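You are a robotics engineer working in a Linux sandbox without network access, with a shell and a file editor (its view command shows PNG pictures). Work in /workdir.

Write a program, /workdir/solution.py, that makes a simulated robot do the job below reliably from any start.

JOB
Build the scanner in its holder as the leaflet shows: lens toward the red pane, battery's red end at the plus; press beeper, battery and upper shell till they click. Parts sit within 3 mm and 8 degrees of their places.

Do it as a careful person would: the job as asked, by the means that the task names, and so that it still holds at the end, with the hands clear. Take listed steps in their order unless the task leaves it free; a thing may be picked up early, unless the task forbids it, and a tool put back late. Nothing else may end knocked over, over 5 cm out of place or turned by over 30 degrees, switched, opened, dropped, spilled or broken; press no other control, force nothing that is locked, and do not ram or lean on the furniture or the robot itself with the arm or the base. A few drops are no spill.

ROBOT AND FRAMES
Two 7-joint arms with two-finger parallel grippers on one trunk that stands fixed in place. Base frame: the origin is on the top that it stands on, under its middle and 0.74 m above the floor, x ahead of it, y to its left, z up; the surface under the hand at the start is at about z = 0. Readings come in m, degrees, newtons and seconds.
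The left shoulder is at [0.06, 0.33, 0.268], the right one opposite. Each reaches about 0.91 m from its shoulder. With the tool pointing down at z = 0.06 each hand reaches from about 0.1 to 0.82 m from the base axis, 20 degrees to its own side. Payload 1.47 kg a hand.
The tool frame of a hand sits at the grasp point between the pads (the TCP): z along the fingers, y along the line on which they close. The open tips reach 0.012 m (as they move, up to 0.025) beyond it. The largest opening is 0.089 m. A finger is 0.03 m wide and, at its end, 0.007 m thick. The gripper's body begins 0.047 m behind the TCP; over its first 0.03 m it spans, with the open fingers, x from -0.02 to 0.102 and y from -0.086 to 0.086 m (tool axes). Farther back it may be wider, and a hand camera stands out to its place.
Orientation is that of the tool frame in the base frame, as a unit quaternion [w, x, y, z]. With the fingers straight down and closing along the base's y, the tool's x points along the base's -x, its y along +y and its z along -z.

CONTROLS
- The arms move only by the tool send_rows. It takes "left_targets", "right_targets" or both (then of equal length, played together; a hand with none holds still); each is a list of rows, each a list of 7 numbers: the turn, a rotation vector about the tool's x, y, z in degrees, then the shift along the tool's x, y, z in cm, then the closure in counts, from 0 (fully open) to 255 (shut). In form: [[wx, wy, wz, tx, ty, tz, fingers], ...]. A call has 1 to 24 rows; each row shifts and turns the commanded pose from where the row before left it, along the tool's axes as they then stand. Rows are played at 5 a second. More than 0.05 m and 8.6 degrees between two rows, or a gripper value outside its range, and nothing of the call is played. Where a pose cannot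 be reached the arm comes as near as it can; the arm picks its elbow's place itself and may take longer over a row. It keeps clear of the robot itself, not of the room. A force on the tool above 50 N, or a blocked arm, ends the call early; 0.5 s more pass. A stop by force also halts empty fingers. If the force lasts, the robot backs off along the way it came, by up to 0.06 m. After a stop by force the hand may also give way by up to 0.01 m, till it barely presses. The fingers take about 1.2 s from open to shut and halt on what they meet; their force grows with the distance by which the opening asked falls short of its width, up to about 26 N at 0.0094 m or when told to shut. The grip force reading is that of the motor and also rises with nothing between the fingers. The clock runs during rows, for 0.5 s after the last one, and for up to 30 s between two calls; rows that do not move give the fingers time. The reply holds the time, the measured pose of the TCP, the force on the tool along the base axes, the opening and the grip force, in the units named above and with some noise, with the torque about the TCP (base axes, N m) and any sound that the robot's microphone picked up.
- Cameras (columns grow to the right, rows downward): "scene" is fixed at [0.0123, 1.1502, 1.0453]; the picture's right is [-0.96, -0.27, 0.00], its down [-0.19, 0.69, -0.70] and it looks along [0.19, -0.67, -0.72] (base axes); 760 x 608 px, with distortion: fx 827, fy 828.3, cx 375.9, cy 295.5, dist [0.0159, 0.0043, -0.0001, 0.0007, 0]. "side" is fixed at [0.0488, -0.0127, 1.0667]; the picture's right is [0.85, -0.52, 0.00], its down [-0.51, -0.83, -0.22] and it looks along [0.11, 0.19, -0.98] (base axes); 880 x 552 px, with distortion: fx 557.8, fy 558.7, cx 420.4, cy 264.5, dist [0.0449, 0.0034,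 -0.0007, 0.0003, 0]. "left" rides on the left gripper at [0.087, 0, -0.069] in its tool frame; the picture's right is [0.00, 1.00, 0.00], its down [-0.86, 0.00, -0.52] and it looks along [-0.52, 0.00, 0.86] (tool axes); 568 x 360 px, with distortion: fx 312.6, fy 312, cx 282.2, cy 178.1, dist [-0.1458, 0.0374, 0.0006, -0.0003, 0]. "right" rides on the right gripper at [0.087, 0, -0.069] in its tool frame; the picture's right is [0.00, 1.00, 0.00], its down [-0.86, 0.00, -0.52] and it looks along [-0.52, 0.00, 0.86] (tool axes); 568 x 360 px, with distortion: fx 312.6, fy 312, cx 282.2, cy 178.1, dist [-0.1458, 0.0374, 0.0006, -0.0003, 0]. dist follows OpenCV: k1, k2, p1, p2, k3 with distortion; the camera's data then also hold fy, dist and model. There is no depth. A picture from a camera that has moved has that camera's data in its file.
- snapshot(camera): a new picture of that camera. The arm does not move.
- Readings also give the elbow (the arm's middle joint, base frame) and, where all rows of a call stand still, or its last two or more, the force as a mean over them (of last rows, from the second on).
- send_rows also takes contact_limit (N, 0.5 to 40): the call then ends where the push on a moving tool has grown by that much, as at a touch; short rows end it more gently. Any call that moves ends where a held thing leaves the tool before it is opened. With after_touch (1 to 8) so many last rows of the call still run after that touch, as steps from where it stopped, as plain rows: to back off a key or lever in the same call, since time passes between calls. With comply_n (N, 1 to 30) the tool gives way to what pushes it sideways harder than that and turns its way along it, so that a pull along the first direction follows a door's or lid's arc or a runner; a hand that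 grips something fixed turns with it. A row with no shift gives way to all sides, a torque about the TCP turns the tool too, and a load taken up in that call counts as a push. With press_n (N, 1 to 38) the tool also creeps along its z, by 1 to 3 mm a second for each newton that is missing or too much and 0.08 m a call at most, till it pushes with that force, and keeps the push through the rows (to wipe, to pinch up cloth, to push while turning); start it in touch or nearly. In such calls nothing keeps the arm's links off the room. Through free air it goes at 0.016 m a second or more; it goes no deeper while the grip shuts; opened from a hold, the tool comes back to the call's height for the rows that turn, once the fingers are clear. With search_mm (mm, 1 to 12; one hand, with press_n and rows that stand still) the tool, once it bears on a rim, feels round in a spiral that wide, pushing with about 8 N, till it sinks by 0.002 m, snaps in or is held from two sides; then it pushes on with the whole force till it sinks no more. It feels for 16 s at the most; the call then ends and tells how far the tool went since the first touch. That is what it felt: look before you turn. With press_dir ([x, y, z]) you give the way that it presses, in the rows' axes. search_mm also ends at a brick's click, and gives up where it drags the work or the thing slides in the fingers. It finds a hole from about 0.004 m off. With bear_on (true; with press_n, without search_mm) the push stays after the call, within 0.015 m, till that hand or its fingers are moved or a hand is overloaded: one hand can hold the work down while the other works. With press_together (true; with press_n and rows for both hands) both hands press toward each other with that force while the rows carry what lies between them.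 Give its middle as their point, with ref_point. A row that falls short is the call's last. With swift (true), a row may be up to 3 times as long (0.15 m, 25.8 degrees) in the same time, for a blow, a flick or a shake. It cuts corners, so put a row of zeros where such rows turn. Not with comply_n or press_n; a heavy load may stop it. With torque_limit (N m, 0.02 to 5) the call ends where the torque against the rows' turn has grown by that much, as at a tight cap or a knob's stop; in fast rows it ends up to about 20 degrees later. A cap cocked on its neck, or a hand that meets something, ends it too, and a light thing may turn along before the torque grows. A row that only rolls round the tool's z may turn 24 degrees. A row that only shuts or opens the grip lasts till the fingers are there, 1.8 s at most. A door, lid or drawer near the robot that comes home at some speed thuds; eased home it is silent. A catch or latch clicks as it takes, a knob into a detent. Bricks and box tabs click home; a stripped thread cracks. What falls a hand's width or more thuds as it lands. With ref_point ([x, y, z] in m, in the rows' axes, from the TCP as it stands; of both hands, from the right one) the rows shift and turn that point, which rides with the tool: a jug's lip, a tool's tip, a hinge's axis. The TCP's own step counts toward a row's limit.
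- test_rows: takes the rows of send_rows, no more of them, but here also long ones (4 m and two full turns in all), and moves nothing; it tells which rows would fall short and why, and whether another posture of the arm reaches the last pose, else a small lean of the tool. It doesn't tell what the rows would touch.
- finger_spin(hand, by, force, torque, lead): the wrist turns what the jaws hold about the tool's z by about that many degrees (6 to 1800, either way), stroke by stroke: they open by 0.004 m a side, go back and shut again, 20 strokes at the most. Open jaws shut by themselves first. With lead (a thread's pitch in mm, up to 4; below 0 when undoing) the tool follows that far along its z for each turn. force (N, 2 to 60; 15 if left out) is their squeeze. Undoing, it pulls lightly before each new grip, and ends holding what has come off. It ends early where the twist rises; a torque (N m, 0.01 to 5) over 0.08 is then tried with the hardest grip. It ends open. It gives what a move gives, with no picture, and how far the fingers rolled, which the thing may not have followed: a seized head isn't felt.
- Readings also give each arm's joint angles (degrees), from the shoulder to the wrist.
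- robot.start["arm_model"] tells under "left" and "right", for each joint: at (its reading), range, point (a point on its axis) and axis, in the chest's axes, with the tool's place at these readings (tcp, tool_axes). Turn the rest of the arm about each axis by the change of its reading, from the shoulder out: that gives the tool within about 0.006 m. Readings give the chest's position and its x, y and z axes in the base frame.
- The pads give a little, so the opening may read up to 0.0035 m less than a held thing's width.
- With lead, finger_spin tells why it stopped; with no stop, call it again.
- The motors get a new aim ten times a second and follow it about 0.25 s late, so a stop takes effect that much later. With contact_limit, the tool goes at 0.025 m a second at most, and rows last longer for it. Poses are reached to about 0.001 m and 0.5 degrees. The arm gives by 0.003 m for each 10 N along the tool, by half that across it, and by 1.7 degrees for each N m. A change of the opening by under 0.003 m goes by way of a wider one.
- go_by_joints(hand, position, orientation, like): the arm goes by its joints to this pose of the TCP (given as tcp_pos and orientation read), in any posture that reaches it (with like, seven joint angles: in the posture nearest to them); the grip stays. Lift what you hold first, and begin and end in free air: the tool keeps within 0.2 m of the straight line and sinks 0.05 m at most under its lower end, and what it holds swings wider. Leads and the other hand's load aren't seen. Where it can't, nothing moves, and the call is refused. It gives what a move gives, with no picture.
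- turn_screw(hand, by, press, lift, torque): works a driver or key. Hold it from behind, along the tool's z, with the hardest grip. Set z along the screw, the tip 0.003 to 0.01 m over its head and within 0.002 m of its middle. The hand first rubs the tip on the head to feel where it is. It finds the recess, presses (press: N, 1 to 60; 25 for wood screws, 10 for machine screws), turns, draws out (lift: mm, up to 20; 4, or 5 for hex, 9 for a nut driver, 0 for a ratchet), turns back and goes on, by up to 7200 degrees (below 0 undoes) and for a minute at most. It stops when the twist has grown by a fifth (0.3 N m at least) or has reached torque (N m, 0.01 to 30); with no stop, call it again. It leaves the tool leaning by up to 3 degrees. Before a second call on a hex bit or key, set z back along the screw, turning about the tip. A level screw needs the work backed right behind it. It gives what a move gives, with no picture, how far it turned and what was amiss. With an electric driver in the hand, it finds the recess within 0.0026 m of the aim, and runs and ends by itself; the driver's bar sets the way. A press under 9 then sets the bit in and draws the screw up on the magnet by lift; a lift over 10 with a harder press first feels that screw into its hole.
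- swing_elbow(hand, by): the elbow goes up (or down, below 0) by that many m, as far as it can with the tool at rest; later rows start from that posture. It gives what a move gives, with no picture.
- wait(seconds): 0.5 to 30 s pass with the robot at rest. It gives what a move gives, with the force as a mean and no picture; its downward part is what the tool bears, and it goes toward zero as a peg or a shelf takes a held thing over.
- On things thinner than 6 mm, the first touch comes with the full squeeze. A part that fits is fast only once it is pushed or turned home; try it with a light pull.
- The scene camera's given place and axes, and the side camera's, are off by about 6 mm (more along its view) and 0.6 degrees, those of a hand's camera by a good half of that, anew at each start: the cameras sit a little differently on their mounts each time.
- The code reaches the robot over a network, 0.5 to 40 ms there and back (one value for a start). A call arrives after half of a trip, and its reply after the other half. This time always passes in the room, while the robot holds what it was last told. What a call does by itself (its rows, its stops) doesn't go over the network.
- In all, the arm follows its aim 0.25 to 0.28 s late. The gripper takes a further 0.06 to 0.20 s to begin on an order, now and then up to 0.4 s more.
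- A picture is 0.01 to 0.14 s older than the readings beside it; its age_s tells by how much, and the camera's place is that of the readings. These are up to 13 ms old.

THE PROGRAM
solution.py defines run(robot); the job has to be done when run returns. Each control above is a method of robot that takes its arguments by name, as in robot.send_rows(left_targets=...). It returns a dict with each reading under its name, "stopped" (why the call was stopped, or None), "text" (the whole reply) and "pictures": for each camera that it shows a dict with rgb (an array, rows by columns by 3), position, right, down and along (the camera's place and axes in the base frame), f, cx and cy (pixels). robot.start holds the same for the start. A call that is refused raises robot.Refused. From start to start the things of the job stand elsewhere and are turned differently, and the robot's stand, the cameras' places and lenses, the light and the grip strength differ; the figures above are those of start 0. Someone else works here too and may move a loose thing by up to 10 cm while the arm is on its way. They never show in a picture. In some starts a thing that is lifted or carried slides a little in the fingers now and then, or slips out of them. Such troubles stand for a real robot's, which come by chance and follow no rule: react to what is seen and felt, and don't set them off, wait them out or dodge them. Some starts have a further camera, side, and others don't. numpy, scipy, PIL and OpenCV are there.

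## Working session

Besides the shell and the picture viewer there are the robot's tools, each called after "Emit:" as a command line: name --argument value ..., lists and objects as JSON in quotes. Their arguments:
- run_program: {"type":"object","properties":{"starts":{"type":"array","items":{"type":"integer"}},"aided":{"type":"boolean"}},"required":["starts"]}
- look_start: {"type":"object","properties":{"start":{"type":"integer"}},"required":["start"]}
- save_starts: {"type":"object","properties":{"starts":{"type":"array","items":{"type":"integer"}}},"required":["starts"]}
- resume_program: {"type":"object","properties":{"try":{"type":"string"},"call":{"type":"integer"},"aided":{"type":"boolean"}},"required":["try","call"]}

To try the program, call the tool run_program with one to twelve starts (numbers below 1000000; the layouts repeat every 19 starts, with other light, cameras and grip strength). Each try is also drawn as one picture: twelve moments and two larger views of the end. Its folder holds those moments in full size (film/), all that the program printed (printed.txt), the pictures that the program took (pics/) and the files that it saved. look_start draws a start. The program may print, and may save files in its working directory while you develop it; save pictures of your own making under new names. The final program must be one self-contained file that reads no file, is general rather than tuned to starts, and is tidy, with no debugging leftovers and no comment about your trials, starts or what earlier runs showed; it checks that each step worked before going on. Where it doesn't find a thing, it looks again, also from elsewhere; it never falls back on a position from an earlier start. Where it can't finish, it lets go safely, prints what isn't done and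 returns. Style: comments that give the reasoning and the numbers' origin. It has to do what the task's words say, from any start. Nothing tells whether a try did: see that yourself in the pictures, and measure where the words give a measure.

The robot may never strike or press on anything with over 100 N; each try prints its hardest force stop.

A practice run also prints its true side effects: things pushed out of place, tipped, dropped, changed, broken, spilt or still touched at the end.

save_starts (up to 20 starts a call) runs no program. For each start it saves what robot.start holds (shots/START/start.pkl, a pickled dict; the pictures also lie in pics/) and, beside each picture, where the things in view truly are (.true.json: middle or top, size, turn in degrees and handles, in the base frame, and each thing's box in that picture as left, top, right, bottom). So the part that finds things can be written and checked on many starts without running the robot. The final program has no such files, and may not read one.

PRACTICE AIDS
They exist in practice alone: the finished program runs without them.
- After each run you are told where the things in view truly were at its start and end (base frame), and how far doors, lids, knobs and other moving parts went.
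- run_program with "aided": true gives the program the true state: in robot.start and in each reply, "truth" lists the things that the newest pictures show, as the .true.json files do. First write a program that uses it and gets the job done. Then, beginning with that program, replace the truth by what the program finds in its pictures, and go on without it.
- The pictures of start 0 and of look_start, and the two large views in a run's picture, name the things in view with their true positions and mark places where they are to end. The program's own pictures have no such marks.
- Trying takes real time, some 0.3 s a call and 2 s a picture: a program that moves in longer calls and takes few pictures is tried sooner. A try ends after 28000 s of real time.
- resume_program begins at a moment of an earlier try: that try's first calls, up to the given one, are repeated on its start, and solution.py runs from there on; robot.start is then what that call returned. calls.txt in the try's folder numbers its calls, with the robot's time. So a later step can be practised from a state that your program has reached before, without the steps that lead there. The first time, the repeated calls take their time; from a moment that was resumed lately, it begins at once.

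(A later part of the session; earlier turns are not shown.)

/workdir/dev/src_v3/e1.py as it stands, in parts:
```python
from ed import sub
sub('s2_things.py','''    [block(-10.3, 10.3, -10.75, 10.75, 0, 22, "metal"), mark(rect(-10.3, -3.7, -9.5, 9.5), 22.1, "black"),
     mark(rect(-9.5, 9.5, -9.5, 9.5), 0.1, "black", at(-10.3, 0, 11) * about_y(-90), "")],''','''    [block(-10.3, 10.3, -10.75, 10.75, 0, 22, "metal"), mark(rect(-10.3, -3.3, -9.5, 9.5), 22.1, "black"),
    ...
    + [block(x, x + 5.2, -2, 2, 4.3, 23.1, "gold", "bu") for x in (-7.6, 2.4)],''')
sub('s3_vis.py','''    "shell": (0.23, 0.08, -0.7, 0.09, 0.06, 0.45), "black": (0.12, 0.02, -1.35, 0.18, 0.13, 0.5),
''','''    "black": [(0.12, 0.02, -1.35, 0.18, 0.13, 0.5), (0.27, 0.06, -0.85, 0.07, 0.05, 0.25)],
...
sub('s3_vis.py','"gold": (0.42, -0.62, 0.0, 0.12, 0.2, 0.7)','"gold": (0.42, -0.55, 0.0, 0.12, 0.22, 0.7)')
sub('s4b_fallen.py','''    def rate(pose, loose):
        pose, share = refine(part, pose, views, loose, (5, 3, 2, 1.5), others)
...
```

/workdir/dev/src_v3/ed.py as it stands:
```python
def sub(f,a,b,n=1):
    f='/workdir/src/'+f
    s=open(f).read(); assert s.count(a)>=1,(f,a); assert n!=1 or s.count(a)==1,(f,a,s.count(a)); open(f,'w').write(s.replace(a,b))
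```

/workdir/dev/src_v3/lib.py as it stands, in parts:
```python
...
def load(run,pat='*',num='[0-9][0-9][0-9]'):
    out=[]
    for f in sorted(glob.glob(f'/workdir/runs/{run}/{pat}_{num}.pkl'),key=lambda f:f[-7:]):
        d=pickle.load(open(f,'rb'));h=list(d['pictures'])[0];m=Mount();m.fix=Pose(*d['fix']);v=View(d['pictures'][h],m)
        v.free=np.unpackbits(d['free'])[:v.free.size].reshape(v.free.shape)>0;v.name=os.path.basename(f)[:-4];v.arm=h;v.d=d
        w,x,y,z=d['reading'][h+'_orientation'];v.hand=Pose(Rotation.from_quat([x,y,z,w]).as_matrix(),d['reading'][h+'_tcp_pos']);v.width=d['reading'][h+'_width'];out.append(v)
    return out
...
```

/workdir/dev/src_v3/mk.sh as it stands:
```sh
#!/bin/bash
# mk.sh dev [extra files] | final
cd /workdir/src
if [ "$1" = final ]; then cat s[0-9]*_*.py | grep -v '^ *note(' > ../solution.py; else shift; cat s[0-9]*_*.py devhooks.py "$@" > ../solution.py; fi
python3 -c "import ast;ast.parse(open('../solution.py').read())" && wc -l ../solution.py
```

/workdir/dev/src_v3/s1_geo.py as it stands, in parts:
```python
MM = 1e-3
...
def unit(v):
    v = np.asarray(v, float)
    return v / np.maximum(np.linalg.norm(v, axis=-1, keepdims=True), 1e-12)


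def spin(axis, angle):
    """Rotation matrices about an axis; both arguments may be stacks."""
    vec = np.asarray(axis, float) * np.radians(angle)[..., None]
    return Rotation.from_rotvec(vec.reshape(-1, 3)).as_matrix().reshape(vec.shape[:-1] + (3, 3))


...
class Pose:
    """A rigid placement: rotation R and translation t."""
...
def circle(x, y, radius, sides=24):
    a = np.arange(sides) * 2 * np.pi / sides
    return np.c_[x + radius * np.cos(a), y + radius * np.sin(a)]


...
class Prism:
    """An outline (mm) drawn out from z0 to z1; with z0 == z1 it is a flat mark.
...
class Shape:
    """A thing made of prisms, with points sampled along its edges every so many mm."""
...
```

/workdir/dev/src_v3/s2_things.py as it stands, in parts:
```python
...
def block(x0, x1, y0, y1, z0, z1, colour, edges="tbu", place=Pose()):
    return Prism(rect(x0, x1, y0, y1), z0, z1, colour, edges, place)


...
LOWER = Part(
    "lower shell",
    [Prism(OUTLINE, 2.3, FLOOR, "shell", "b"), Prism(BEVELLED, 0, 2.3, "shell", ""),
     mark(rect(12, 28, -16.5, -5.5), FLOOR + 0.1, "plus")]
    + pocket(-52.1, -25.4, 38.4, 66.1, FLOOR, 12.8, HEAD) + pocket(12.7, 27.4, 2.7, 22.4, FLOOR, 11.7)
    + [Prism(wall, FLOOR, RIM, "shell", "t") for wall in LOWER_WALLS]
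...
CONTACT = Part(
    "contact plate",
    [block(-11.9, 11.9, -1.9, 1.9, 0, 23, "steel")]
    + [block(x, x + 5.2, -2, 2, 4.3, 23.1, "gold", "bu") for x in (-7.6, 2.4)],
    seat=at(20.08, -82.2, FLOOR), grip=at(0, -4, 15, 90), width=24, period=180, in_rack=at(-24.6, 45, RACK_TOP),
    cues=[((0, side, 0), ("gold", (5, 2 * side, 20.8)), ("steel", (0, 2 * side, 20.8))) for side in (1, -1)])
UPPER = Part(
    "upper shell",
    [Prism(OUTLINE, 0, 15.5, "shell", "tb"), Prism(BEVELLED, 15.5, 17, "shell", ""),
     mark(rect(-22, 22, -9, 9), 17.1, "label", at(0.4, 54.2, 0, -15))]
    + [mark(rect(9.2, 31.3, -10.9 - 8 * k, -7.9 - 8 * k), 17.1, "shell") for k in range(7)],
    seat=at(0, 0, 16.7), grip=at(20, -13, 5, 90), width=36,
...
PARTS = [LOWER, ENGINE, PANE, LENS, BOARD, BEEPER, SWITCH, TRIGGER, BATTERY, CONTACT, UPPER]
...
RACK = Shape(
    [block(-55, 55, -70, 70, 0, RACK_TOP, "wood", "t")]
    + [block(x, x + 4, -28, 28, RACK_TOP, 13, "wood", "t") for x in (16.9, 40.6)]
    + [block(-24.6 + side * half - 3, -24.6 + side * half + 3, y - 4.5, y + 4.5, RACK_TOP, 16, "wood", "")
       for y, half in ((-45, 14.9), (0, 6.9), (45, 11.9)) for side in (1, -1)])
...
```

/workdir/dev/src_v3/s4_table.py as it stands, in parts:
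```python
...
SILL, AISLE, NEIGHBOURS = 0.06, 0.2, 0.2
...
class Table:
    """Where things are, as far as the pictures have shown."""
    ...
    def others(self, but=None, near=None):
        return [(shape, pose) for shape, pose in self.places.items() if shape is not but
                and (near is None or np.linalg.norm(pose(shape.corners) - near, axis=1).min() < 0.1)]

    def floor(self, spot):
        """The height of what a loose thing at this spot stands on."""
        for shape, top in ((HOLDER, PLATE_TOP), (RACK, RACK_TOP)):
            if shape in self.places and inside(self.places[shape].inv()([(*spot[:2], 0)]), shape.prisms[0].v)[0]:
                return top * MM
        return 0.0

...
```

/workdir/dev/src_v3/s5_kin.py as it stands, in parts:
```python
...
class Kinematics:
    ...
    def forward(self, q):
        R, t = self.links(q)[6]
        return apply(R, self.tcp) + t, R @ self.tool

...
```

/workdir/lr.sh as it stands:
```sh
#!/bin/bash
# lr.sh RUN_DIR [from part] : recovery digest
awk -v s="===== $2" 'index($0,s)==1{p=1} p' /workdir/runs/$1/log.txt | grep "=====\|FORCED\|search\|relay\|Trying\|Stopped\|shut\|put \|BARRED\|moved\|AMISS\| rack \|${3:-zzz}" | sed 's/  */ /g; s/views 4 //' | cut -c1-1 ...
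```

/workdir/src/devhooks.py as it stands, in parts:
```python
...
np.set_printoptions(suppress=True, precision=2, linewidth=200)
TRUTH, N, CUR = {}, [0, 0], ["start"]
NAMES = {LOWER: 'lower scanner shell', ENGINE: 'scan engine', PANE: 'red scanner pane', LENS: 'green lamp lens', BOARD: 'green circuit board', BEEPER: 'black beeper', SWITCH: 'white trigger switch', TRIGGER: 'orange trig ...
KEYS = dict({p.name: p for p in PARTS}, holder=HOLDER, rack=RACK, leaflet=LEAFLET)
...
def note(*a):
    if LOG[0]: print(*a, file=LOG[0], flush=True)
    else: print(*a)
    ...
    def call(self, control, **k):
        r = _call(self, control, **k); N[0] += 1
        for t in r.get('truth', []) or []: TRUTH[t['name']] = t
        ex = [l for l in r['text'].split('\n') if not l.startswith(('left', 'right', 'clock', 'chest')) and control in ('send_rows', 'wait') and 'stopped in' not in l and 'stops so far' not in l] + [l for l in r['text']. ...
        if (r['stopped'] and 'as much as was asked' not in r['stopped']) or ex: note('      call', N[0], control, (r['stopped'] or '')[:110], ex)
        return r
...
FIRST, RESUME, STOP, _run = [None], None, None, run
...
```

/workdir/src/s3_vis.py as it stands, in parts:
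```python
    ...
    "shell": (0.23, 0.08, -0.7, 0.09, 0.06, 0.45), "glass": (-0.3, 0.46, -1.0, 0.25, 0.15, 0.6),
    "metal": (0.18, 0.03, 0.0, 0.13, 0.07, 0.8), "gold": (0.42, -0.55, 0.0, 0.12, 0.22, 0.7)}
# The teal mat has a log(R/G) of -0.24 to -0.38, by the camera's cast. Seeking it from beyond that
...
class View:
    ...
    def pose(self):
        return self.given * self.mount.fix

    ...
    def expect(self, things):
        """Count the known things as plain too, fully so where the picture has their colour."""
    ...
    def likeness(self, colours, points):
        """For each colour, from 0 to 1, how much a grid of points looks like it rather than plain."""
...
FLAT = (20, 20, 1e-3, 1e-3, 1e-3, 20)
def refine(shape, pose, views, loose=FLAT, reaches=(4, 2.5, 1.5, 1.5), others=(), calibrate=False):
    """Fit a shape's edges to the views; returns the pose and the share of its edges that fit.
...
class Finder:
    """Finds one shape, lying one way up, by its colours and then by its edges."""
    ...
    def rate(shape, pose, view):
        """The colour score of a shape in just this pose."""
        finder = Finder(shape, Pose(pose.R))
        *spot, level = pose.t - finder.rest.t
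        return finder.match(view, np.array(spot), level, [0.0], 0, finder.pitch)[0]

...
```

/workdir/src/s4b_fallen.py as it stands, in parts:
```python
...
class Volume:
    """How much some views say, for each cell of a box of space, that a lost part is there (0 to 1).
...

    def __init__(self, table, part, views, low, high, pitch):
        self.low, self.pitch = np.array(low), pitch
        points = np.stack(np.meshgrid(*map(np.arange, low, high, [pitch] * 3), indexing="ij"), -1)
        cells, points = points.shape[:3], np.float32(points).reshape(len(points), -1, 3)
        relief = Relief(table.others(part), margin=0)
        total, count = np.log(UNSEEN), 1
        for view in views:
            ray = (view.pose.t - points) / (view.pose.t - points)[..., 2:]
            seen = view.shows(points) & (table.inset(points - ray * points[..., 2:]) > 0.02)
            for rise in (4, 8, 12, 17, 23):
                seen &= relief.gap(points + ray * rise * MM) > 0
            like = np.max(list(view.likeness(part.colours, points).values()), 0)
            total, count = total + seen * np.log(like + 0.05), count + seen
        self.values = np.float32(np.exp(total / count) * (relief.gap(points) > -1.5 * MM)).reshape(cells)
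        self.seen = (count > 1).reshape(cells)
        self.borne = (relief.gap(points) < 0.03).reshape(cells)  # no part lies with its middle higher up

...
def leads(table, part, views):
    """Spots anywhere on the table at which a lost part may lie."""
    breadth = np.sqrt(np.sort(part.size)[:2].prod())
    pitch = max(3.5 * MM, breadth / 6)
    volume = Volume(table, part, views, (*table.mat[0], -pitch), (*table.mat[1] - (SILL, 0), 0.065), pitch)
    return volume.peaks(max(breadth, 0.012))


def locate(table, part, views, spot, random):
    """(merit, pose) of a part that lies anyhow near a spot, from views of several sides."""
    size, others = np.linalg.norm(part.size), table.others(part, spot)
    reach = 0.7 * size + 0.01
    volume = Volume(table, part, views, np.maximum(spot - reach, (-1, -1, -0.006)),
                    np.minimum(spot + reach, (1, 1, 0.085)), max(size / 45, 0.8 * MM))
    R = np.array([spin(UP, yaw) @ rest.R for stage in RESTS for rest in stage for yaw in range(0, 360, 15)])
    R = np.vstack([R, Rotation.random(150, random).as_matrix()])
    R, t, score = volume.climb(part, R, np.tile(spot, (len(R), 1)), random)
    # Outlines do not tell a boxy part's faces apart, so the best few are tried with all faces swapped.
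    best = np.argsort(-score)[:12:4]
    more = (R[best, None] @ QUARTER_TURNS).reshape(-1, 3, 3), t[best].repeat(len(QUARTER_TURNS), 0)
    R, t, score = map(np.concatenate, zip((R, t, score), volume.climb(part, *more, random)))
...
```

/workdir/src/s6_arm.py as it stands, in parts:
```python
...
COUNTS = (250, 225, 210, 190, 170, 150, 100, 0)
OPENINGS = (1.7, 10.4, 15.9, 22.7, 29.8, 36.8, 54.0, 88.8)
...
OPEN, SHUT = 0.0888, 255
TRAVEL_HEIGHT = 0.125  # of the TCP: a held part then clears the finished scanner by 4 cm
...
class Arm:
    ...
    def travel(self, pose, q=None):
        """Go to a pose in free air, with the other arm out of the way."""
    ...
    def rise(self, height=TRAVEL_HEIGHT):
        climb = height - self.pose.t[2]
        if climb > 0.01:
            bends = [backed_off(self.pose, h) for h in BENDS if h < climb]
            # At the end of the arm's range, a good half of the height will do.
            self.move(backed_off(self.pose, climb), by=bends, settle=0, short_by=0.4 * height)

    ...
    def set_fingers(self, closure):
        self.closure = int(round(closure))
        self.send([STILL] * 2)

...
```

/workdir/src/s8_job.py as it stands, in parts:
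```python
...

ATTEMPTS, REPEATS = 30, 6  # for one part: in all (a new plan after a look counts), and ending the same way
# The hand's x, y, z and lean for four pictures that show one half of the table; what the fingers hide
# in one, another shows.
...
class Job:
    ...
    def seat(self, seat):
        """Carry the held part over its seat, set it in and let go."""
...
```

View /tmp/a.png

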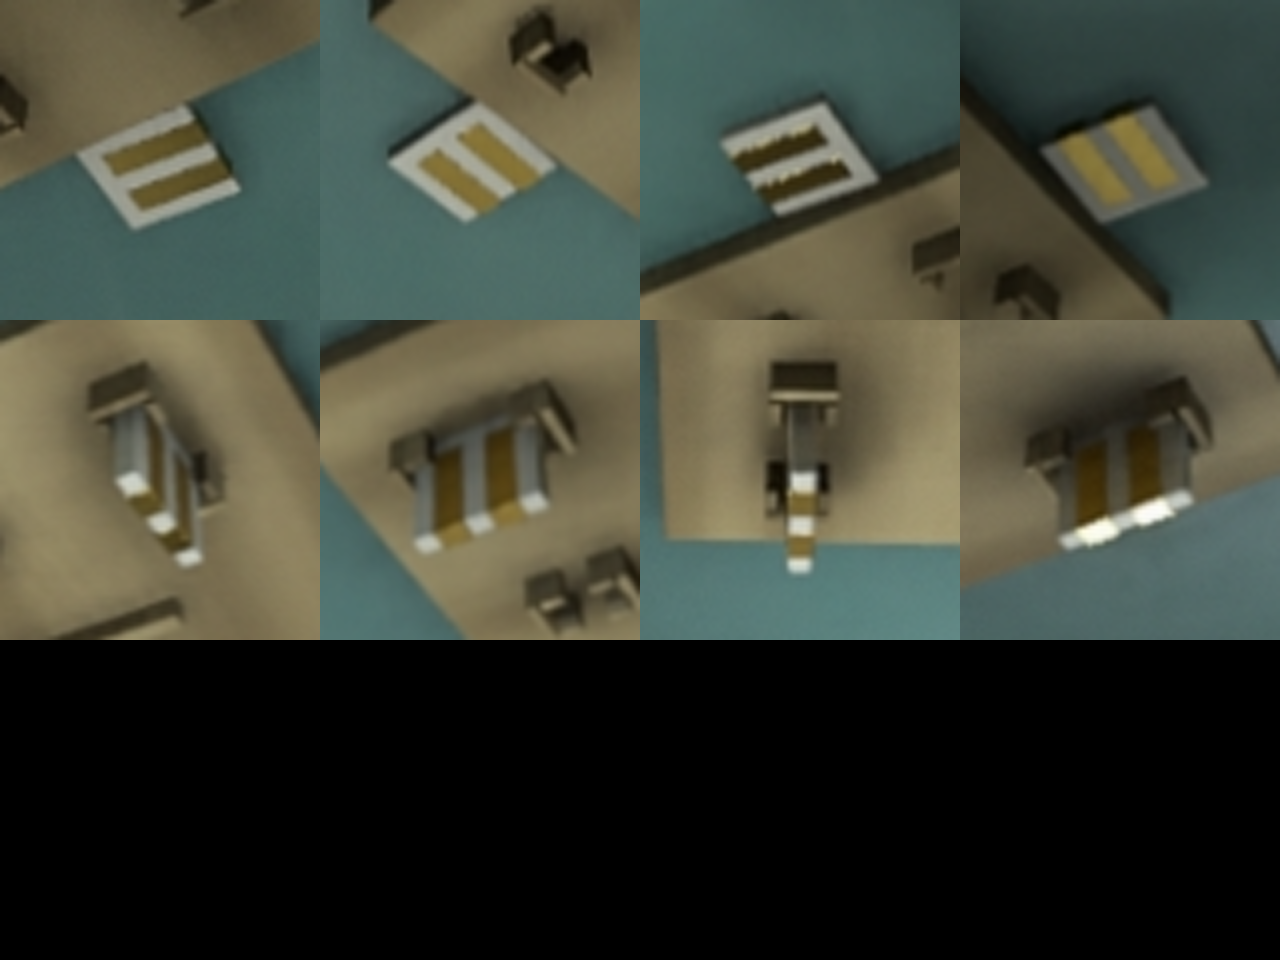

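```bash
cd /workdir/src; cat > t39.py <<'EOF'
from t38 import *
import lib
for i,(run,nums,spot,old,tilt) in enumerate(cases):
    if not eval(sys.argv[1]): continue
    part=CONTACT;views=[v for n in nums for v in load(run,'*',f'{n:03d}')];d=views[-1].d;TRUTH.update(d['truth'])
    T=Table();T.places.update({KEYS[n]:Pose(*p) for n,p in d['places'].items() if KEYS[n] is not part});T.mat=d['mat']
    T.places[RACK]=refine(RACK,T.places[RACK],views,FLAT,(16,12,8,5,3,2,1.5))[0] if T.floor(spot)>0 else T.places[RACK]
    for v in views: v.expect(T.others())
    t=TRUTH[NAMES[part]];l=leads(T,part,views)
    t0=time.time();m,pose=locate(T,part,views,spot,np.random.default_rng(i))
    e=np.linalg.norm(pose(part.middle)-t['centre'])*1000;dt=abs(pose.tilt-t['tilt'])
    print(i,run,nums[0],f'{old:.2f}>{m:.2f} e{e:.1f} t{dt:.0f} colour',np.round([Finder.rate(part,pose,v) for v in views],2),'lead rank',[k for k,s in enumerate(l) if np.linalg.norm(s-t['centre'])<.02],flush=True)
EOF
cat > /tmp/e.py <<'EOF'
from ed import sub
sub('s3_vis.py','''    "metal": (0.18, 0.03, 0.0, 0.13, 0.07, 0.8), "gold": (0.42, -0.55, 0.0, 0.12, 0.22, 0.7)}''','''    "metal": (0.18, 0.03, 0.0, 0.13, 0.07, 0.8), "tin": (0.26, 0.0, 0.1, 0.08, 0.07, 0.7),
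    "gold": [(0.44, -0.6, 0.0, 0.12, 0.13, 0.7), (0.55, -1.0, -0.4, 0.13, 0.25, 0.6)]}''')
sub('s2_things.py','''    [block(-11.9, 11.9, -1.9, 1.9, 0, 23, "steel")]''','''    [block(-11.9, 11.9, -1.9, 1.9, 0, 23, "tin")]''')
sub('s2_things.py','''("steel", (0, 2 * side, 20.8))''','''("tin", (0, 2 * side, 20.8))''')
EOF
python3 - < /tmp/e.py; (python3 t39.py "i%2" > /tmp/o1 &); python3 t39.py "i%2==0"; sleep 2; cat /tmp/o1
```

```text
0 038_start52 317 1.74>1.81 e1.1 t0 colour [0.64 0.66 0.69 0.69] lead rank [0]
2 043_start59 207 0.79>1.07 e0.9 t0 colour [0.43 0.24 0.12] lead rank [18]
4 043_start59 280 0.72>0.98 e0.7 t0 colour [0.15 0.42 0.24 0.12] lead rank [39]
6 043_start59 347 0.59>1.18 e0.6 t0 colour [0.28 0.42 0.16 0.14] lead rank [29]
1 043_start59 180 0.54>1.17 e0.5 t0 colour [0.29 0.42 0.16 0.15] lead rank [27]
3 043_start59 242 0.73>0.98 e0.8 t0 colour [0.14 0.41 0.25 0.13] lead rank [49]
5 043_start59 312 0.61>1.16 e0.6 t0 colour [0.29 0.42 0.16 0.15] lead rank [29]
```

```bash
cd /workdir/src; cat > t40.py <<'EOF'
from lib import *
import lib,re
lib.note=lambda *a:None
want=sys.argv[1];part=next(p for p in PARTS if want==p.name);alts=[list(part.colours)]+[a.split(',') for a in sys.argv[2:]]
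for f in sorted(glob.glob('/workdir/runs/0[3-9]*/log.txt')):
    pics=[];run=f.split('/')[-2];cur='';n=0
    if run<'035': continue
    for l in open(f):
        if l.startswith('====='): cur=l[6:].split(' call')[0]
        if l.startswith('      pic'): pics.append(int(l.split()[1]))
        if 'stock' in l: wide=True
        if l.startswith('      pic'): wide=False
        if l.startswith('      peaks') and cur==want and n<4:
            n+=1;views=[v for k in pics[-(8 if wide else 3):] for v in load(run,'*',f'{k:03d}')];d=views[-1].d;t=d['truth'][NAMES[part]]
            T=Table();T.places.update({KEYS[k]:Pose(*p) for k,p in d['places'].items() if KEYS[k] is not part});T.mat=d.get('mat',np.array([(-.09,-.63),(.73,.73)]))
            fixed=[Prism(circle(0,0,50),0,15)]
            for x,y in ((60,330),(60,-330)): fixed+=[Prism(circle(x,y,64),0,15),block(x-115,x,y-30,y+30,0,65,None)]
            T.places[Shape(fixed,spacing=50)]=Pose()
            for v in views:
                if wide: v.free=ndimage.minimum_filter(v.free,21)
                v.expect(T.others())
            out=[]
            for c in alts:
                part.colours=c;L=leads(T,part,views);out.append([k for k,s in enumerate(L) if np.linalg.norm(s-t['centre'])<.02][:1])
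            print(run,pics[-1],'wide' if wide else 'near',t['centre'],t['tilt'],out,flush=True)
EOF
python3 t40.py "contact plate" gold
```

```text
038_start52 316 near [0.395, -0.102, 0.002] 90 [[0], [1]]
040_start59 174 near [0.227, -0.131, 0.02] 0 [[40], [1]]
040_start59 186 wide [0.227, -0.131, 0.02] 0 [[82], [1]]
040_start59 204 near [0.227, -0.131, 0.02] 0 [[42], [1]]
040_start59 214 wide [0.227, -0.131, 0.02] 0 [[64], [1]]
040_start60 152 near [0.388, -0.195, 0.02] 0 [[37], [1]]
040_start60 168 wide [0.388, -0.195, 0.02] 0 [[133], [3]]
040_start60 186 near [0.388, -0.195, 0.02] 0 [[73], [2]]
040_start60 202 wide [0.388, -0.195, 0.02] 0 [[127], [2]]
043_start59 175 near [0.227, -0.131, 0.02] 0 [[29], [0]]
043_start59 192 wide [0.227, -0.131, 0.02] 0 [[23], [0]]
043_start59 204 near [0.227, -0.131, 0.02] 0 [[39], [0]]
043_start59 221 wide [0.227, -0.131, 0.02] 0 [[114], [5]]
```

```bash
cd /workdir/src; (python3 t40.py "circuit board" green > /tmp/o1; python3 t40.py "beeper" black >> /tmp/o1 ) & python3 t40.py "scan engine" black; python3 t40.py "trigger switch" plus white; python3 t40.py "lamp lens"; wait; cat /tmp/o1; grep -n "colours" s1_geo.py
```

```text
035_start42 33 near [0.148, 0.053, 0.011] 0 [[0], [2]]
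038_start51 120 near [0.301, -0.237, 0.011] 0 [[0], [0]]
038_start51 143 wide [0.301, -0.237, 0.011] 0 [[0], [0]]
038_start51 148 near [0.301, -0.237, 0.011] 0 [[0], [0]]
038_start51 161 near [0.328, -0.158, 0.011] 0 [[0], [1]]
038_start52 50 near [0.33, -0.058, 0.011] 90 [[0], [5]]
035_start41 308 near [0.266, -0.276, 0.007] 90 [[0], [2], [0]]
035_start47 81 near [0.419, -0.225, 0.011] 0 [[0], [0], [0]]
038_start52 223 near [0.277, -0.001, 0.017] 90 [[29], [9], [19]]
038_start52 110 near [0.297, -0.004, 0.014] 90 [[0]]
038_start52 126 near [0.316, -0.095, 0.007] 90 [[0]]
040_start57 77 near [0.298, 0.113, 0.02] 50 [[0]]
040_start58 67 near [0.25, -0.143, 0.01] 90 [[0]]
040_start59 67 near [0.177, -0.167, 0.01] 90 [[0]]
040_start60 67 near [0.344, -0.207, 0.02] 54 [[0]]
035_start41 88 near [0.287, -0.349, 0.007] 150 [[0], [0]]
035_start41 108 wide [0.287, -0.349, 0.007] 150 [[0], [0]]
035_start41 127 near [0.387, -0.374, 0.007] 150 [[0], [0]]
035_start41 146 wide [0.387, -0.374, 0.007] 150 [[1], [0]]
037_start41 83 near [0.204, -0.379, 0.191] 22 [[], []]
037_start41 106 wide [0.268, -0.254, 0.013] 11 [[0], [0]]
037_start41 119 near [0.323, 0.117, 0.009] 0 [[0], [0]]
038_start52 149 near [0.191, -0.091, 0.009] 0 [[0], [0]]
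040_start57 96 near [0.329, -0.119, 0.009] 0 [[0], [0]]
040_start60 87 near [0.21, -0.424, 0.009] 0 [[0], [0]]
035_start41 282 near [0.269, -0.141, 0.006] 90 [[0], [0]]
035_start45 57 near [0.164, -0.309, 0.008] 0 [[0], [0]]
035_start47 61 near [0.125, -0.087, 0.008] 0 [[0], [0]]
038_start52 172 near [0.288, -0.068, 0.006] 90 [[0], [0]]
038_start52 186 near [0.302, -0.099, 0.006] 90 [[0], [0]]
038_start52 200 near [0.3, -0.085, 0.006] 90 [[0], [0]]
173:        self.colours = sorted({p.colour for p in prisms if p.colour})
```

```bash
cd /workdir/src; cat > /tmp/e.py <<'EOF'
from ed import sub
sub('s4b_fallen.py','''    def __init__(self, table, part, views, low, high, pitch):''','''    def __init__(self, table, part, colours, views, low, high, pitch):''')
sub('s4b_fallen.py','''view.likeness(part.colours, points)''','''view.likeness(colours, points)''')
sub('s4b_fallen.py','''    volume = Volume(table, part, views, (*table.mat[0], -pitch), (*table.mat[1] - (SILL, 0), 0.065), pitch)
''','''    colours = ["gold"] if part is CONTACT else part.colours  # too much else has the grey of its body
    volume = Volume(table, part, colours, views, (*table.mat[0], -pitch), (*table.mat[1] - (SILL, 0), 0.065), pitch)
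''')
sub('s4b_fallen.py','''    volume = Volume(table, part, views, np.maximum(spot - reach''','''    volume = Volume(table, part, part.colours, views, np.maximum(spot - reach''')
sub('devhooks.py','''TRUTH, N, CUR =''','''REPEATS = 3
TRUTH, N, CUR =''')
EOF
python3 - < /tmp/e.py; cat > drops.py <<'EOF'

# ---- forced drops: PLAN maps a piece of a part's name to the places ('h'older, 'r'ack, 'p'ath) ----
PLAN = globals().get('PLAN', {})
_seat, _dropped = Job.seat, Counter()
def seat_with_drop(self, seat):
    arm, part = seat.arm, seat.grip.part
    todo = PLAN.get(part.name, '')[_dropped[part]:]
    if todo:
        _dropped[part] += 1
        rng = np.random.default_rng(int(abs(FIRST[0]['left_wrist_force'][0] * 1000 + arm.pose.t.sum() * 1e6)))
        arm.rise()
        share = {'p': rng.uniform(0, 1), 'h': rng.uniform(0.85, 1), 'r': 0}[todo[0]]
        p, R = arm.kin.forward(arm.q + share * (seat.q - arm.q))
        if todo[0] == 'r': p = self.places[RACK]((*rng.uniform(-0.04, 0.04, 2), 0))
        if todo[0] == 'h': p = p + rng.normal(size=3) * 0.01
        lean = rng.uniform(0, 8 if part in (LOWER, UPPER) else 15)
        pose = Pose(spin(unit(np.r_[rng.normal(size=2), 0]), lean) @ R, np.r_[p[:2], TRAVEL_HEIGHT])
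        try: arm.travel(pose)
        except Blocked: pass
        note(f"   FORCED DROP {todo[0]} share {share:.2f} lean {lean:.0f} at {arm.pose.t * 1000}")
        load, arm.load = arm.load, None
        arm.set_fingers(np.interp(arm.width / MM + 8, OPENINGS, COUNTS)); arm.set_fingers(SHUT)
        arm.load = load
        arm.call('wait', seconds=0.5)
    return _seat(self, seat)
Job.seat = seat_with_drop
EOF
cat > /tmp/r.py <<'EOF'
PLAN={'scan engine':'h','red pane':'h','lamp lens':'h','circuit board':'h','beeper':'h','trigger switch':'h','trigger':'h','contact plate':'rh','upper shell':'h'}
EOF
./mk.sh dev /tmp/r.py drops.py; python3 t39.py "i==1"; python3 t1.py 040_start57 | cut -c1-300
```

```text
2286 ../solution.py
1 043_start59 180 0.54>1.17 e0.5 t0 colour [0.29 0.42 0.16 0.15] lead rank [0]
040_start57 18.0 s [ -80. -425.  725.  910.] | 0.97 [1.1  1.63] -0.2 | 1.63 | 1.52 | shell 1.40 | shell 1.46 | shell 1.46 | shell 1.40 |rigger 1.55 | board 1.24 |switch 1.38 |engine 1.26 |beeper 1.33
```

Emit:
run_program --starts '[61,62]' --aided true

```text
start 61: the program ran to its end; ended at 812 s after 325 calls; force stops 0; side effects: none; picture: runs/044_start61/film.png
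truly, at the start (base frame, m): lower scanner shell middle [0.396, 0.206, 0.011], turned 43.0 degrees; red scanner pane middle [0.268, -0.074, 0.02], turned -94.0 degrees; green lamp lens middle [0.313, -0.077, 0.02], turned -94.0 degrees; charging contact plate middle [0.358, -0.08, 0.02], turned -94.0 degrees; scan engine middle [0.141, -0.017, 0.011], turned 156.0 degrees; green circuit board middle [0.289, -0.271, 0.009], turned 171.0 degrees; white trigger switch middle [0.31, -0.319, 0.011], turned -104.0 degrees; orange trigger middle [0.458, -0.25, 0.011], turned -93.0 degrees; black beeper middle [0.161, -0.201, 0.008], turned -22.0 degrees; blue battery middle [0.309, -0.131, 0.017], turned -94.0 degrees; upper scanner shell middle [0.462, 0.436, 0.009], turned -145.0 degrees; small parts rack middle [0.311, -0.102, 0.008], turned -94.0 degrees; leaflet middle [0.604, 0.07, 0.133], turned -90.0 degrees
truly, at the end (base frame, m): lower scanner shell middle [0.306, 0.05, 0.023], turned -90.0 degrees; red scanner pane middle [0.268, -0.074, 0.02], turned -94.0 degrees; green lamp lens middle [0.313, -0.077, 0.02], turned -94.0 degrees; charging contact plate middle [0.358, -0.08, 0.02], turned -94.0 degrees; scan engine middle [0.306, -0.002, 0.023], turned -172.0 degrees; green circuit board middle [0.289, -0.271, 0.009], turned 171.0 degrees; white trigger switch middle [0.31, -0.319, 0.011], turned -104.0 degrees; orange trigger middle [0.458, -0.25, 0.011], turned -93.0 degrees; black beeper middle [0.161, -0.201, 0.008], turned -22.0 degrees; blue battery middle [0.309, -0.131, 0.017], turned -94.0 degrees; upper scanner shell middle [0.462, 0.436, 0.009], turned -145.0 degrees
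Trying again: the scan engine slipped out of the fingers.
Trying again: the scan engine was not found.
Trying again: the scan engine was not found.
Stopped: the scan engine was not found.
Not fitted: scan engine, red pane, lamp lens, circuit board, beeper, trigger switch, trigger, battery, contact plate, upper shell.
END clock cpu 406

start 62: the program ran to its end; ended at 1769 s after 899 calls; force stops 0; side effects: none; picture: runs/044_start62/film.png
truly, at the start (base frame, m): lower scanner shell middle [0.205, 0.199, 0.011], turned 103.0 degrees; red scanner pane middle [0.099, -0.126, 0.02], turned -76.0 degrees; green lamp lens middle [0.143, -0.115, 0.02], turned -76.0 degrees; charging contact plate middle [0.187, -0.104, 0.02], turned -76.0 degrees; scan engine middle [0.31, -0.295, 0.011], turned 101.0 degrees; green circuit board middle [0.159, -0.289, 0.009], turned -174.0 degrees; white trigger switch middle [0.441, -0.24, 0.011], turned -131.0 degrees; orange trigger middle [0.222, -0.377, 0.011], turned -15.0 degrees; black beeper middle [0.289, -0.261, 0.008], turned -3.0 degrees; blue battery middle [0.156, -0.167, 0.017], turned -76.0 degrees; upper scanner shell middle [0.313, 0.383, 0.009], turned -70.0 degrees; leaflet middle [0.552, -0.002, 0.133], turned -87.0 degrees; small parts rack middle [0.149, -0.139, 0.008], turned -76.0 degrees
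truly, at the end (base frame, m): lower scanner shell middle [0.255, 0.051, 0.023], turned -90.0 degrees; red scanner pane middle [0.32, 0.093, 0.029], turned -15.0 degrees; green lamp lens middle [0.323, 0.032, 0.029], turned -105.0 degrees; charging contact plate middle [0.187, -0.104, 0.02], turned -76.0 degrees; scan engine middle [0.316, 0.075, 0.028], turned -105.0 degrees; green circuit board middle [0.305, 0.033, 0.03], turned -104.0 degrees; white trigger switch middle [0.441, -0.24, 0.011], turned -131.0 degrees; orange trigger middle [0.222, -0.377, 0.011], turned -15.0 degrees; black beeper middle [0.266, 0.032, 0.027], turned -24.0 degrees; blue battery middle [0.156, -0.167, 0.017], turned -76.0 degrees; upper scanner shell middle [0.313, 0.383, 0.009], turned -70.0 degrees
Trying again: the scan engine slipped out of the fingers.
Trying again: the red pane slipped out of the fingers.
Trying again: the lamp lens slipped out of the fingers.
Trying again: the circuit board slipped out of the fingers.
Trying again: the beeper slipped out of the fingers.
Trying again: the beeper slipped out of the fingers.
Trying again: neither arm can take the beeper where it lies.
Trying again: the beeper was not found.
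Trying again: neither arm can take the beeper where it lies.
Stopped: neither arm can take the beeper where it lies.
Not fitted: beeper, trigger switch, trigger, battery, contact plate, upper shell.
END clock cpu 670
```

```bash
cd /workdir; for s in 61 62; do ./lr.sh 044_start$s lower | grep -v " rack \|shut\|put \|moved\|^Trying again: the .* slipped"; done
```

```text
===== lower shell call 51 clock 66.1 cpu 19
===== scan engine call 80 clock 120.0 cpu 23
 FORCED DROP h share 0.94 lean 7 at [340. 67.7 125. ]
 search scan engine at [318.23 -1.68 17.75] views 7 0.89 [317.11 1.6 22.8 ] yaw 16.9 tilt 90.0 <err [ 0.53 0.39 -0.45] yaw -171.1 tilt 90>
 search scan engine at [343.15 68.79 20. ] views 7 0.19 [368.73 61.35 38.62] yaw 82.5 tilt 109.9 <err [56.83 54.89 11.66] yaw -105.5 tilt 90>
 search scan engine at [389.23 459.8 14.2 ] 0.34 [399.8 459.99 24.81] yaw -148.3 tilt 78.4 <err [103.43 467.04 3.79] yaw 23.7 tilt 90>
 search scan engine at [364.38 72.87 24.85] views 7 0.28 [370.19 50.22 44. ] yaw 139.1 tilt 153.9 <err [59.35 53.74 11.18] yaw -48.9 tilt 90>
 search scan engine at [ -47.4 -381.51 7.1 ] views 2 0.13 [ -53.26 -375.97 21.62] yaw -19.4 tilt 114.8 <err [-368.77 -376.87 -6.2 ] yaw 152.6 tilt 90>
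Trying again: the scan engine was not found.
 search scan engine at [318.23 -1.68 17.75] views 7 0.74 [303.52 9.01 22.8 ] yaw 106.7 tilt 90.0 <err [ 0.7 0.42 -0.45] yaw -81.3 tilt 90>
 search scan engine at [343.15 68.79 20. ] views 7 0.22 [362.29 51.63 21.57] yaw -22.2 tilt 12.5 <err [55.49 51.41 9.37] yaw 149.8 tilt 90>
 search scan engine at [389.23 459.8 14.2 ] 0.31 [415.66 440.88 24.39] yaw -2.4 tilt 86.0 <err [102.86 451.57 2.01] yaw 169.6 tilt 90>
 search scan engine at [364.38 72.87 24.85] views 7 0.25 [372.82 61.77 31.58] yaw 32.8 tilt 75.6 <err [63.27 53.63 11.14] yaw -155.2 tilt 90>
 search scan engine at [ -47.4 -409.91 7.1 ] 0.17 [ -88.15 -394.12 -0.85] yaw -127.8 tilt 103.4 <err [-383.43 -391.89 -26.57] yaw 44.2 tilt 90>
 search scan engine at [ -47.4 -285.67 7.1 ] views 2 0.39 [ -30.15 -294.64 24.82] yaw 121.3 tilt 89.0 <err [-332.84 -282.1 2.18] yaw -66.7 tilt 90>
Trying again: the scan engine was not found.
 search scan engine at [318.23 -1.68 17.75] views 7 0.89 [317.16 1.62 22.8 ] yaw 16.7 tilt 90.0 <err [ 0.57 0.46 -0.45] yaw -171.3 tilt 90>
 search scan engine at [343.15 68.79 20. ] views 7 0.31 [366.68 64.49 34.09] yaw -101.8 tilt 90.6 <err [58.08 55.75 11.23] yaw 70.2 tilt 90>
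 search scan engine at [392.78 456.25 14.2 ] 0.35 [415.68 455.87 30.47] yaw 39.4 tilt 110.7 <err [101.32 451.94 3.33] yaw -148.6 tilt 90>
 search scan engine at [-43.85 -76.22 7.1 ] views 2 0.34 [-33.65 -71.68 31.11] yaw -123.1 tilt 82.2 <err [-332.08 -61.72 9.37] yaw 48.9 tilt 90>
 search scan engine at [364.38 72.87 24.85] views 6 0.22 [357.21 48.18 45.14] yaw -164.0 tilt 130.4 <err [59.32 51.73 14.78] yaw 8.0 tilt 90>
 search scan engine at [ -47.4 -395.71 7.1 ] views 2 0.11 [ -58.94 -377.89 24.74] yaw -63.4 tilt 122.8 <err [-374. -377.8 -4.29] yaw 108.6 tilt 90>
Stopped: the scan engine was not found.
===== lower shell call 52 clock 63.5 cpu 17
===== scan engine call 81 clock 119.1 cpu 21
 search scan engine at [ 314.38 -298.41 7.1 ] 1.45 [ 313.03 -295.3 -0. ] yaw 101.1 tilt 0.0 <err [ 0.08 -0.54 0.05] yaw 1.1 tilt 0>
 search scan engine at [ 385.38 -355.21 10.65] 1.42 [ 383.93 -353.7 -0. ] yaw 101.6 tilt 0.0 <err [-0.02 -0.95 0.05] yaw -0.4 tilt 0>
===== red pane call 164 clock 252.0 cpu 51
 FORCED DROP h share 0.98 lean 3 at [308.7 83.1 125.1]
 search red pane at [224. 106.5 17.5] views 7 1.29 [213.39 113.87 13.9 ] yaw 6.7 tilt 90.0 <err [ 0.73 -0.56 -0.1 ] yaw 0.7 tilt 90>
 relay right 0.0 w 29.8 [214.33 105.92 38.7 ] yaw 85.9 tilt 180.0 -> 0.0 [290. 180. 1.9] yaw -60.0 tilt 90.0
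 relay left 0.4 w 29.8 [311.16 192.91 29.39] yaw -150.0 tilt 145.0 -> 0.7 [290. 180. 0.] yaw 120.0 tilt 0.0
===== lamp lens call 269 clock 437.8 cpu 89
 FORCED DROP h share 0.92 lean 13 at [320.2 11.5 125.1]
 search lamp lens at [ 329. -121. 3.5] 1.70 [ 315.07 -108.22 1.9 ] yaw 43.5 tilt 90.0 <err [-0.01 -0.56 -0.1 ] yaw 1.5 tilt 90>
 relay left 0.2 w 13.8 [ 332.58 -126.66 29.35] yaw 133.5 tilt 145.0 -> 0.9 [320. -90. 0.] yaw 60.0 tilt 0.0
===== circuit board call 351 clock 563.9 cpu 108
 relay right 0.1 w 15.4 [ 177.61 -286.9 34.09] yaw -173.1 tilt 145.0 -> 0.1 [290. -90. 0.] yaw -120.0 tilt 0.0
 FORCED DROP h share 0.97 lean 7 at [291.6 28.7 124.2]
 search circuit board at [290.5 15.5 28. ] views 7 1.40 [294.27 21.34 26.32] yaw -109.4 tilt 22.7 <err [-0.67 -0.56 -0.83] yaw 0.6 tilt 23>
 relay right 0.0 w 13.7 [303.99 40. 53.76] yaw -19.4 tilt 157.3 -> 0.1 [290. -90. 0.] yaw 90.0 tilt 0.0
===== beeper call 453 clock 753.2 cpu 159
 FORCED DROP h share 0.99 lean 10 at [287.8 9. 124.4]
 search beeper at [283.5 22.5 24.5] views 7 1.21 [288.56 21.85 21.23] yaw -15.2 tilt 46.2 <err [ 0.95 -0.63 -0.2 ] yaw -3.2 tilt 46>
 relay right 0.3 w 10.9 [276.65 25.08 53.59] yaw 158.2 tilt 180.0 -> 0.3 [290. -90. 0.] yaw 120.0 tilt 0.0
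 search beeper at [304.5 334. 14. ] 0.54 [289.37 354.82 27.43] yaw 119.8 tilt 126.5 <err [ 26.58 317.21 -4.36] yaw -6.2 tilt 47>
 search beeper at [276.34 22.64 20. ] views 7 0.58 [273.04 36.08 35.16] yaw 90.2 tilt 128.2 <err [ 7.06 -2.25 3.18] yaw -5.8 tilt 47>
 search beeper at [175. 43.5 21. ] views 7 0.78 [174.3 48.46 28.1 ] yaw 90.0 tilt 180.0 <err [-91.7 16.46 -6.95] yaw -6.0 tilt 47>
 search beeper at [175. 15.5 21. ] views 7 0.69 [172.78 12.88 29.73] yaw -159.0 tilt 162.5 <err [-90.96 -18.25 -4.95] yaw -15.0 tilt 47>
 search beeper at [266. 43.5 21. ] views 7 0.98 [264.18 25.92 21.09] yaw -101.5 tilt 46.9 <err [-0.65 -0.32 -0.41] yaw 12.5 tilt 47>
 search beeper at [332.5 78.5 21. ] views 7 0.55 [333.41 81.22 35.51] yaw -162.6 tilt 161.1 <err [69.91 50. 0.89] yaw 11.4 tilt 47>
 search beeper at [392. 379.5 17.5] 0.48 [386.77 383.28 17.52] yaw -87.6 tilt 126.1 <err [120.5 357.78 -14.22] yaw -3.6 tilt 47>
Trying again: neither arm can take the beeper where it lies.
 search beeper at [273. 323.5 10.5] 0.52 [270.52 342.83 30.25] yaw 107.4 tilt 162.5 <err [ 5.25 308.52 -4.43] yaw 11.4 tilt 47>
 search beeper at [264.18 25.92 20. ] views 7 0.62 [274.29 21.77 27.46] yaw -60.7 tilt 78.0 <err [ 4.43 -3.37 2.13] yaw -6.7 tilt 47>
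 search beeper at [175. 43.5 21. ] views 7 0.79 [174.42 48.44 28.1 ] yaw 0.0 tilt 180.0 <err [-91.58 16.44 -6.95] yaw -6.0 tilt 47>
 search beeper at [178.5 15.5 21. ] views 7 0.66 [174.58 12.82 28.1 ] yaw 116.6 tilt 180.0 <err [-91.42 -19.18 -6.95] yaw -9.4 tilt 47>
 search beeper at [388.5 393.5 3.5] 0.41 [386.99 383.49 22.4 ] yaw 84.1 tilt 142.4 <err [120.48 346.6 -10.97] yaw -11.9 tilt 47>
 search beeper at [385. 439. 17.5] 0.54 [386.96 414.87 5.45] yaw -67.5 tilt 90.0 <err [117.88 390.31 -21.55] yaw -13.5 tilt 47>
Trying again: the beeper was not found.
 search beeper at [280. 323.5 14. ] 0.54 [270.99 341.48 30.64] yaw 105.3 tilt 170.6 <err [ 5.33 308.21 -4.3 ] yaw 9.3 tilt 47>
 search beeper at [264.18 25.92 20. ] views 7 0.96 [266.15 25.93 20.86] yaw -91.5 tilt 45.0 <err [ 0.29 -0.38 -0.45] yaw -7.5 tilt 47>
 search beeper at [287. 40. 21.] views 7 0.54 [280.27 33.77 28.45] yaw -157.9 tilt 137.1 <err [19.34 3.83 -4.45] yaw -13.9 tilt 47>
 search beeper at [178.5 43.5 21. ] views 7 0.67 [175.05 45.69 31.29] yaw 152.4 tilt 175.7 <err [-90.42 13.41 -3.73] yaw -3.6 tilt 47>
 search beeper at [178.5 15.5 21. ] views 7 0.64 [174.29 12.07 29.62] yaw -85.1 tilt 167.4 <err [-91.86 -18.18 -5.24] yaw -1.1 tilt 47>
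 search beeper at [388.5 393.5 7. ] 0.41 [375.67 384.73 22.26] yaw -173.6 tilt 105.6 <err [117.37 353.59 -6.9 ] yaw 0.4 tilt 47>
 search beeper at [385. 432. 17.5] 0.52 [380.77 429.94 5.45] yaw 96.7 tilt 90.0 <err [115.7 389.95 -21.55] yaw 0.7 tilt 47>
Trying again: neither arm can take the beeper where it lies.
 search beeper at [280. 323.5 14. ] 0.57 [277.77 344.27 30.3 ] yaw 120.7 tilt 169.5 <err [ 12.52 311. -4.62] yaw -5.3 tilt 47>
 search beeper at [266.15 25.93 20. ] views 7 0.95 [264.08 25.69 21.19] yaw -102.1 tilt 47.2 <err [-0.68 -0.53 -0.35] yaw 11.9 tilt 47>
 search beeper at [287. 40. 21.] views 7 0.53 [276.76 26.38 31.74] yaw -144.2 tilt 131.4 <err [15.66 -2.09 -0.59] yaw -0.2 tilt 47>
 search beeper at [178.5 43.5 21. ] views 7 0.79 [174.3 48.19 28.1 ] yaw 63.4 tilt 180.0 <err [-91.7 16.19 -6.95] yaw -2.6 tilt 47>
 search beeper at [178.5 15.5 21. ] views 7 0.70 [176.93 15.5 32.34] yaw 56.6 tilt 166.1 <err [-90.13 -18.12 -2.47] yaw -9.4 tilt 47>
 search beeper at [332.5 78.5 21. ] views 7 0.47 [335.83 83.34 27.92] yaw 75.1 tilt 80.1 <err [67.79 43.68 2.31] yaw 9.1 tilt 47>
 search beeper at [388.5 404. 17.5] 0.45 [387.45 395.2 8.74] yaw 6.5 tilt 76.5 <err [113.67 362.31 -16.39] yaw 0.5 tilt 47>
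Stopped: neither arm can take the beeper where it lies.
```

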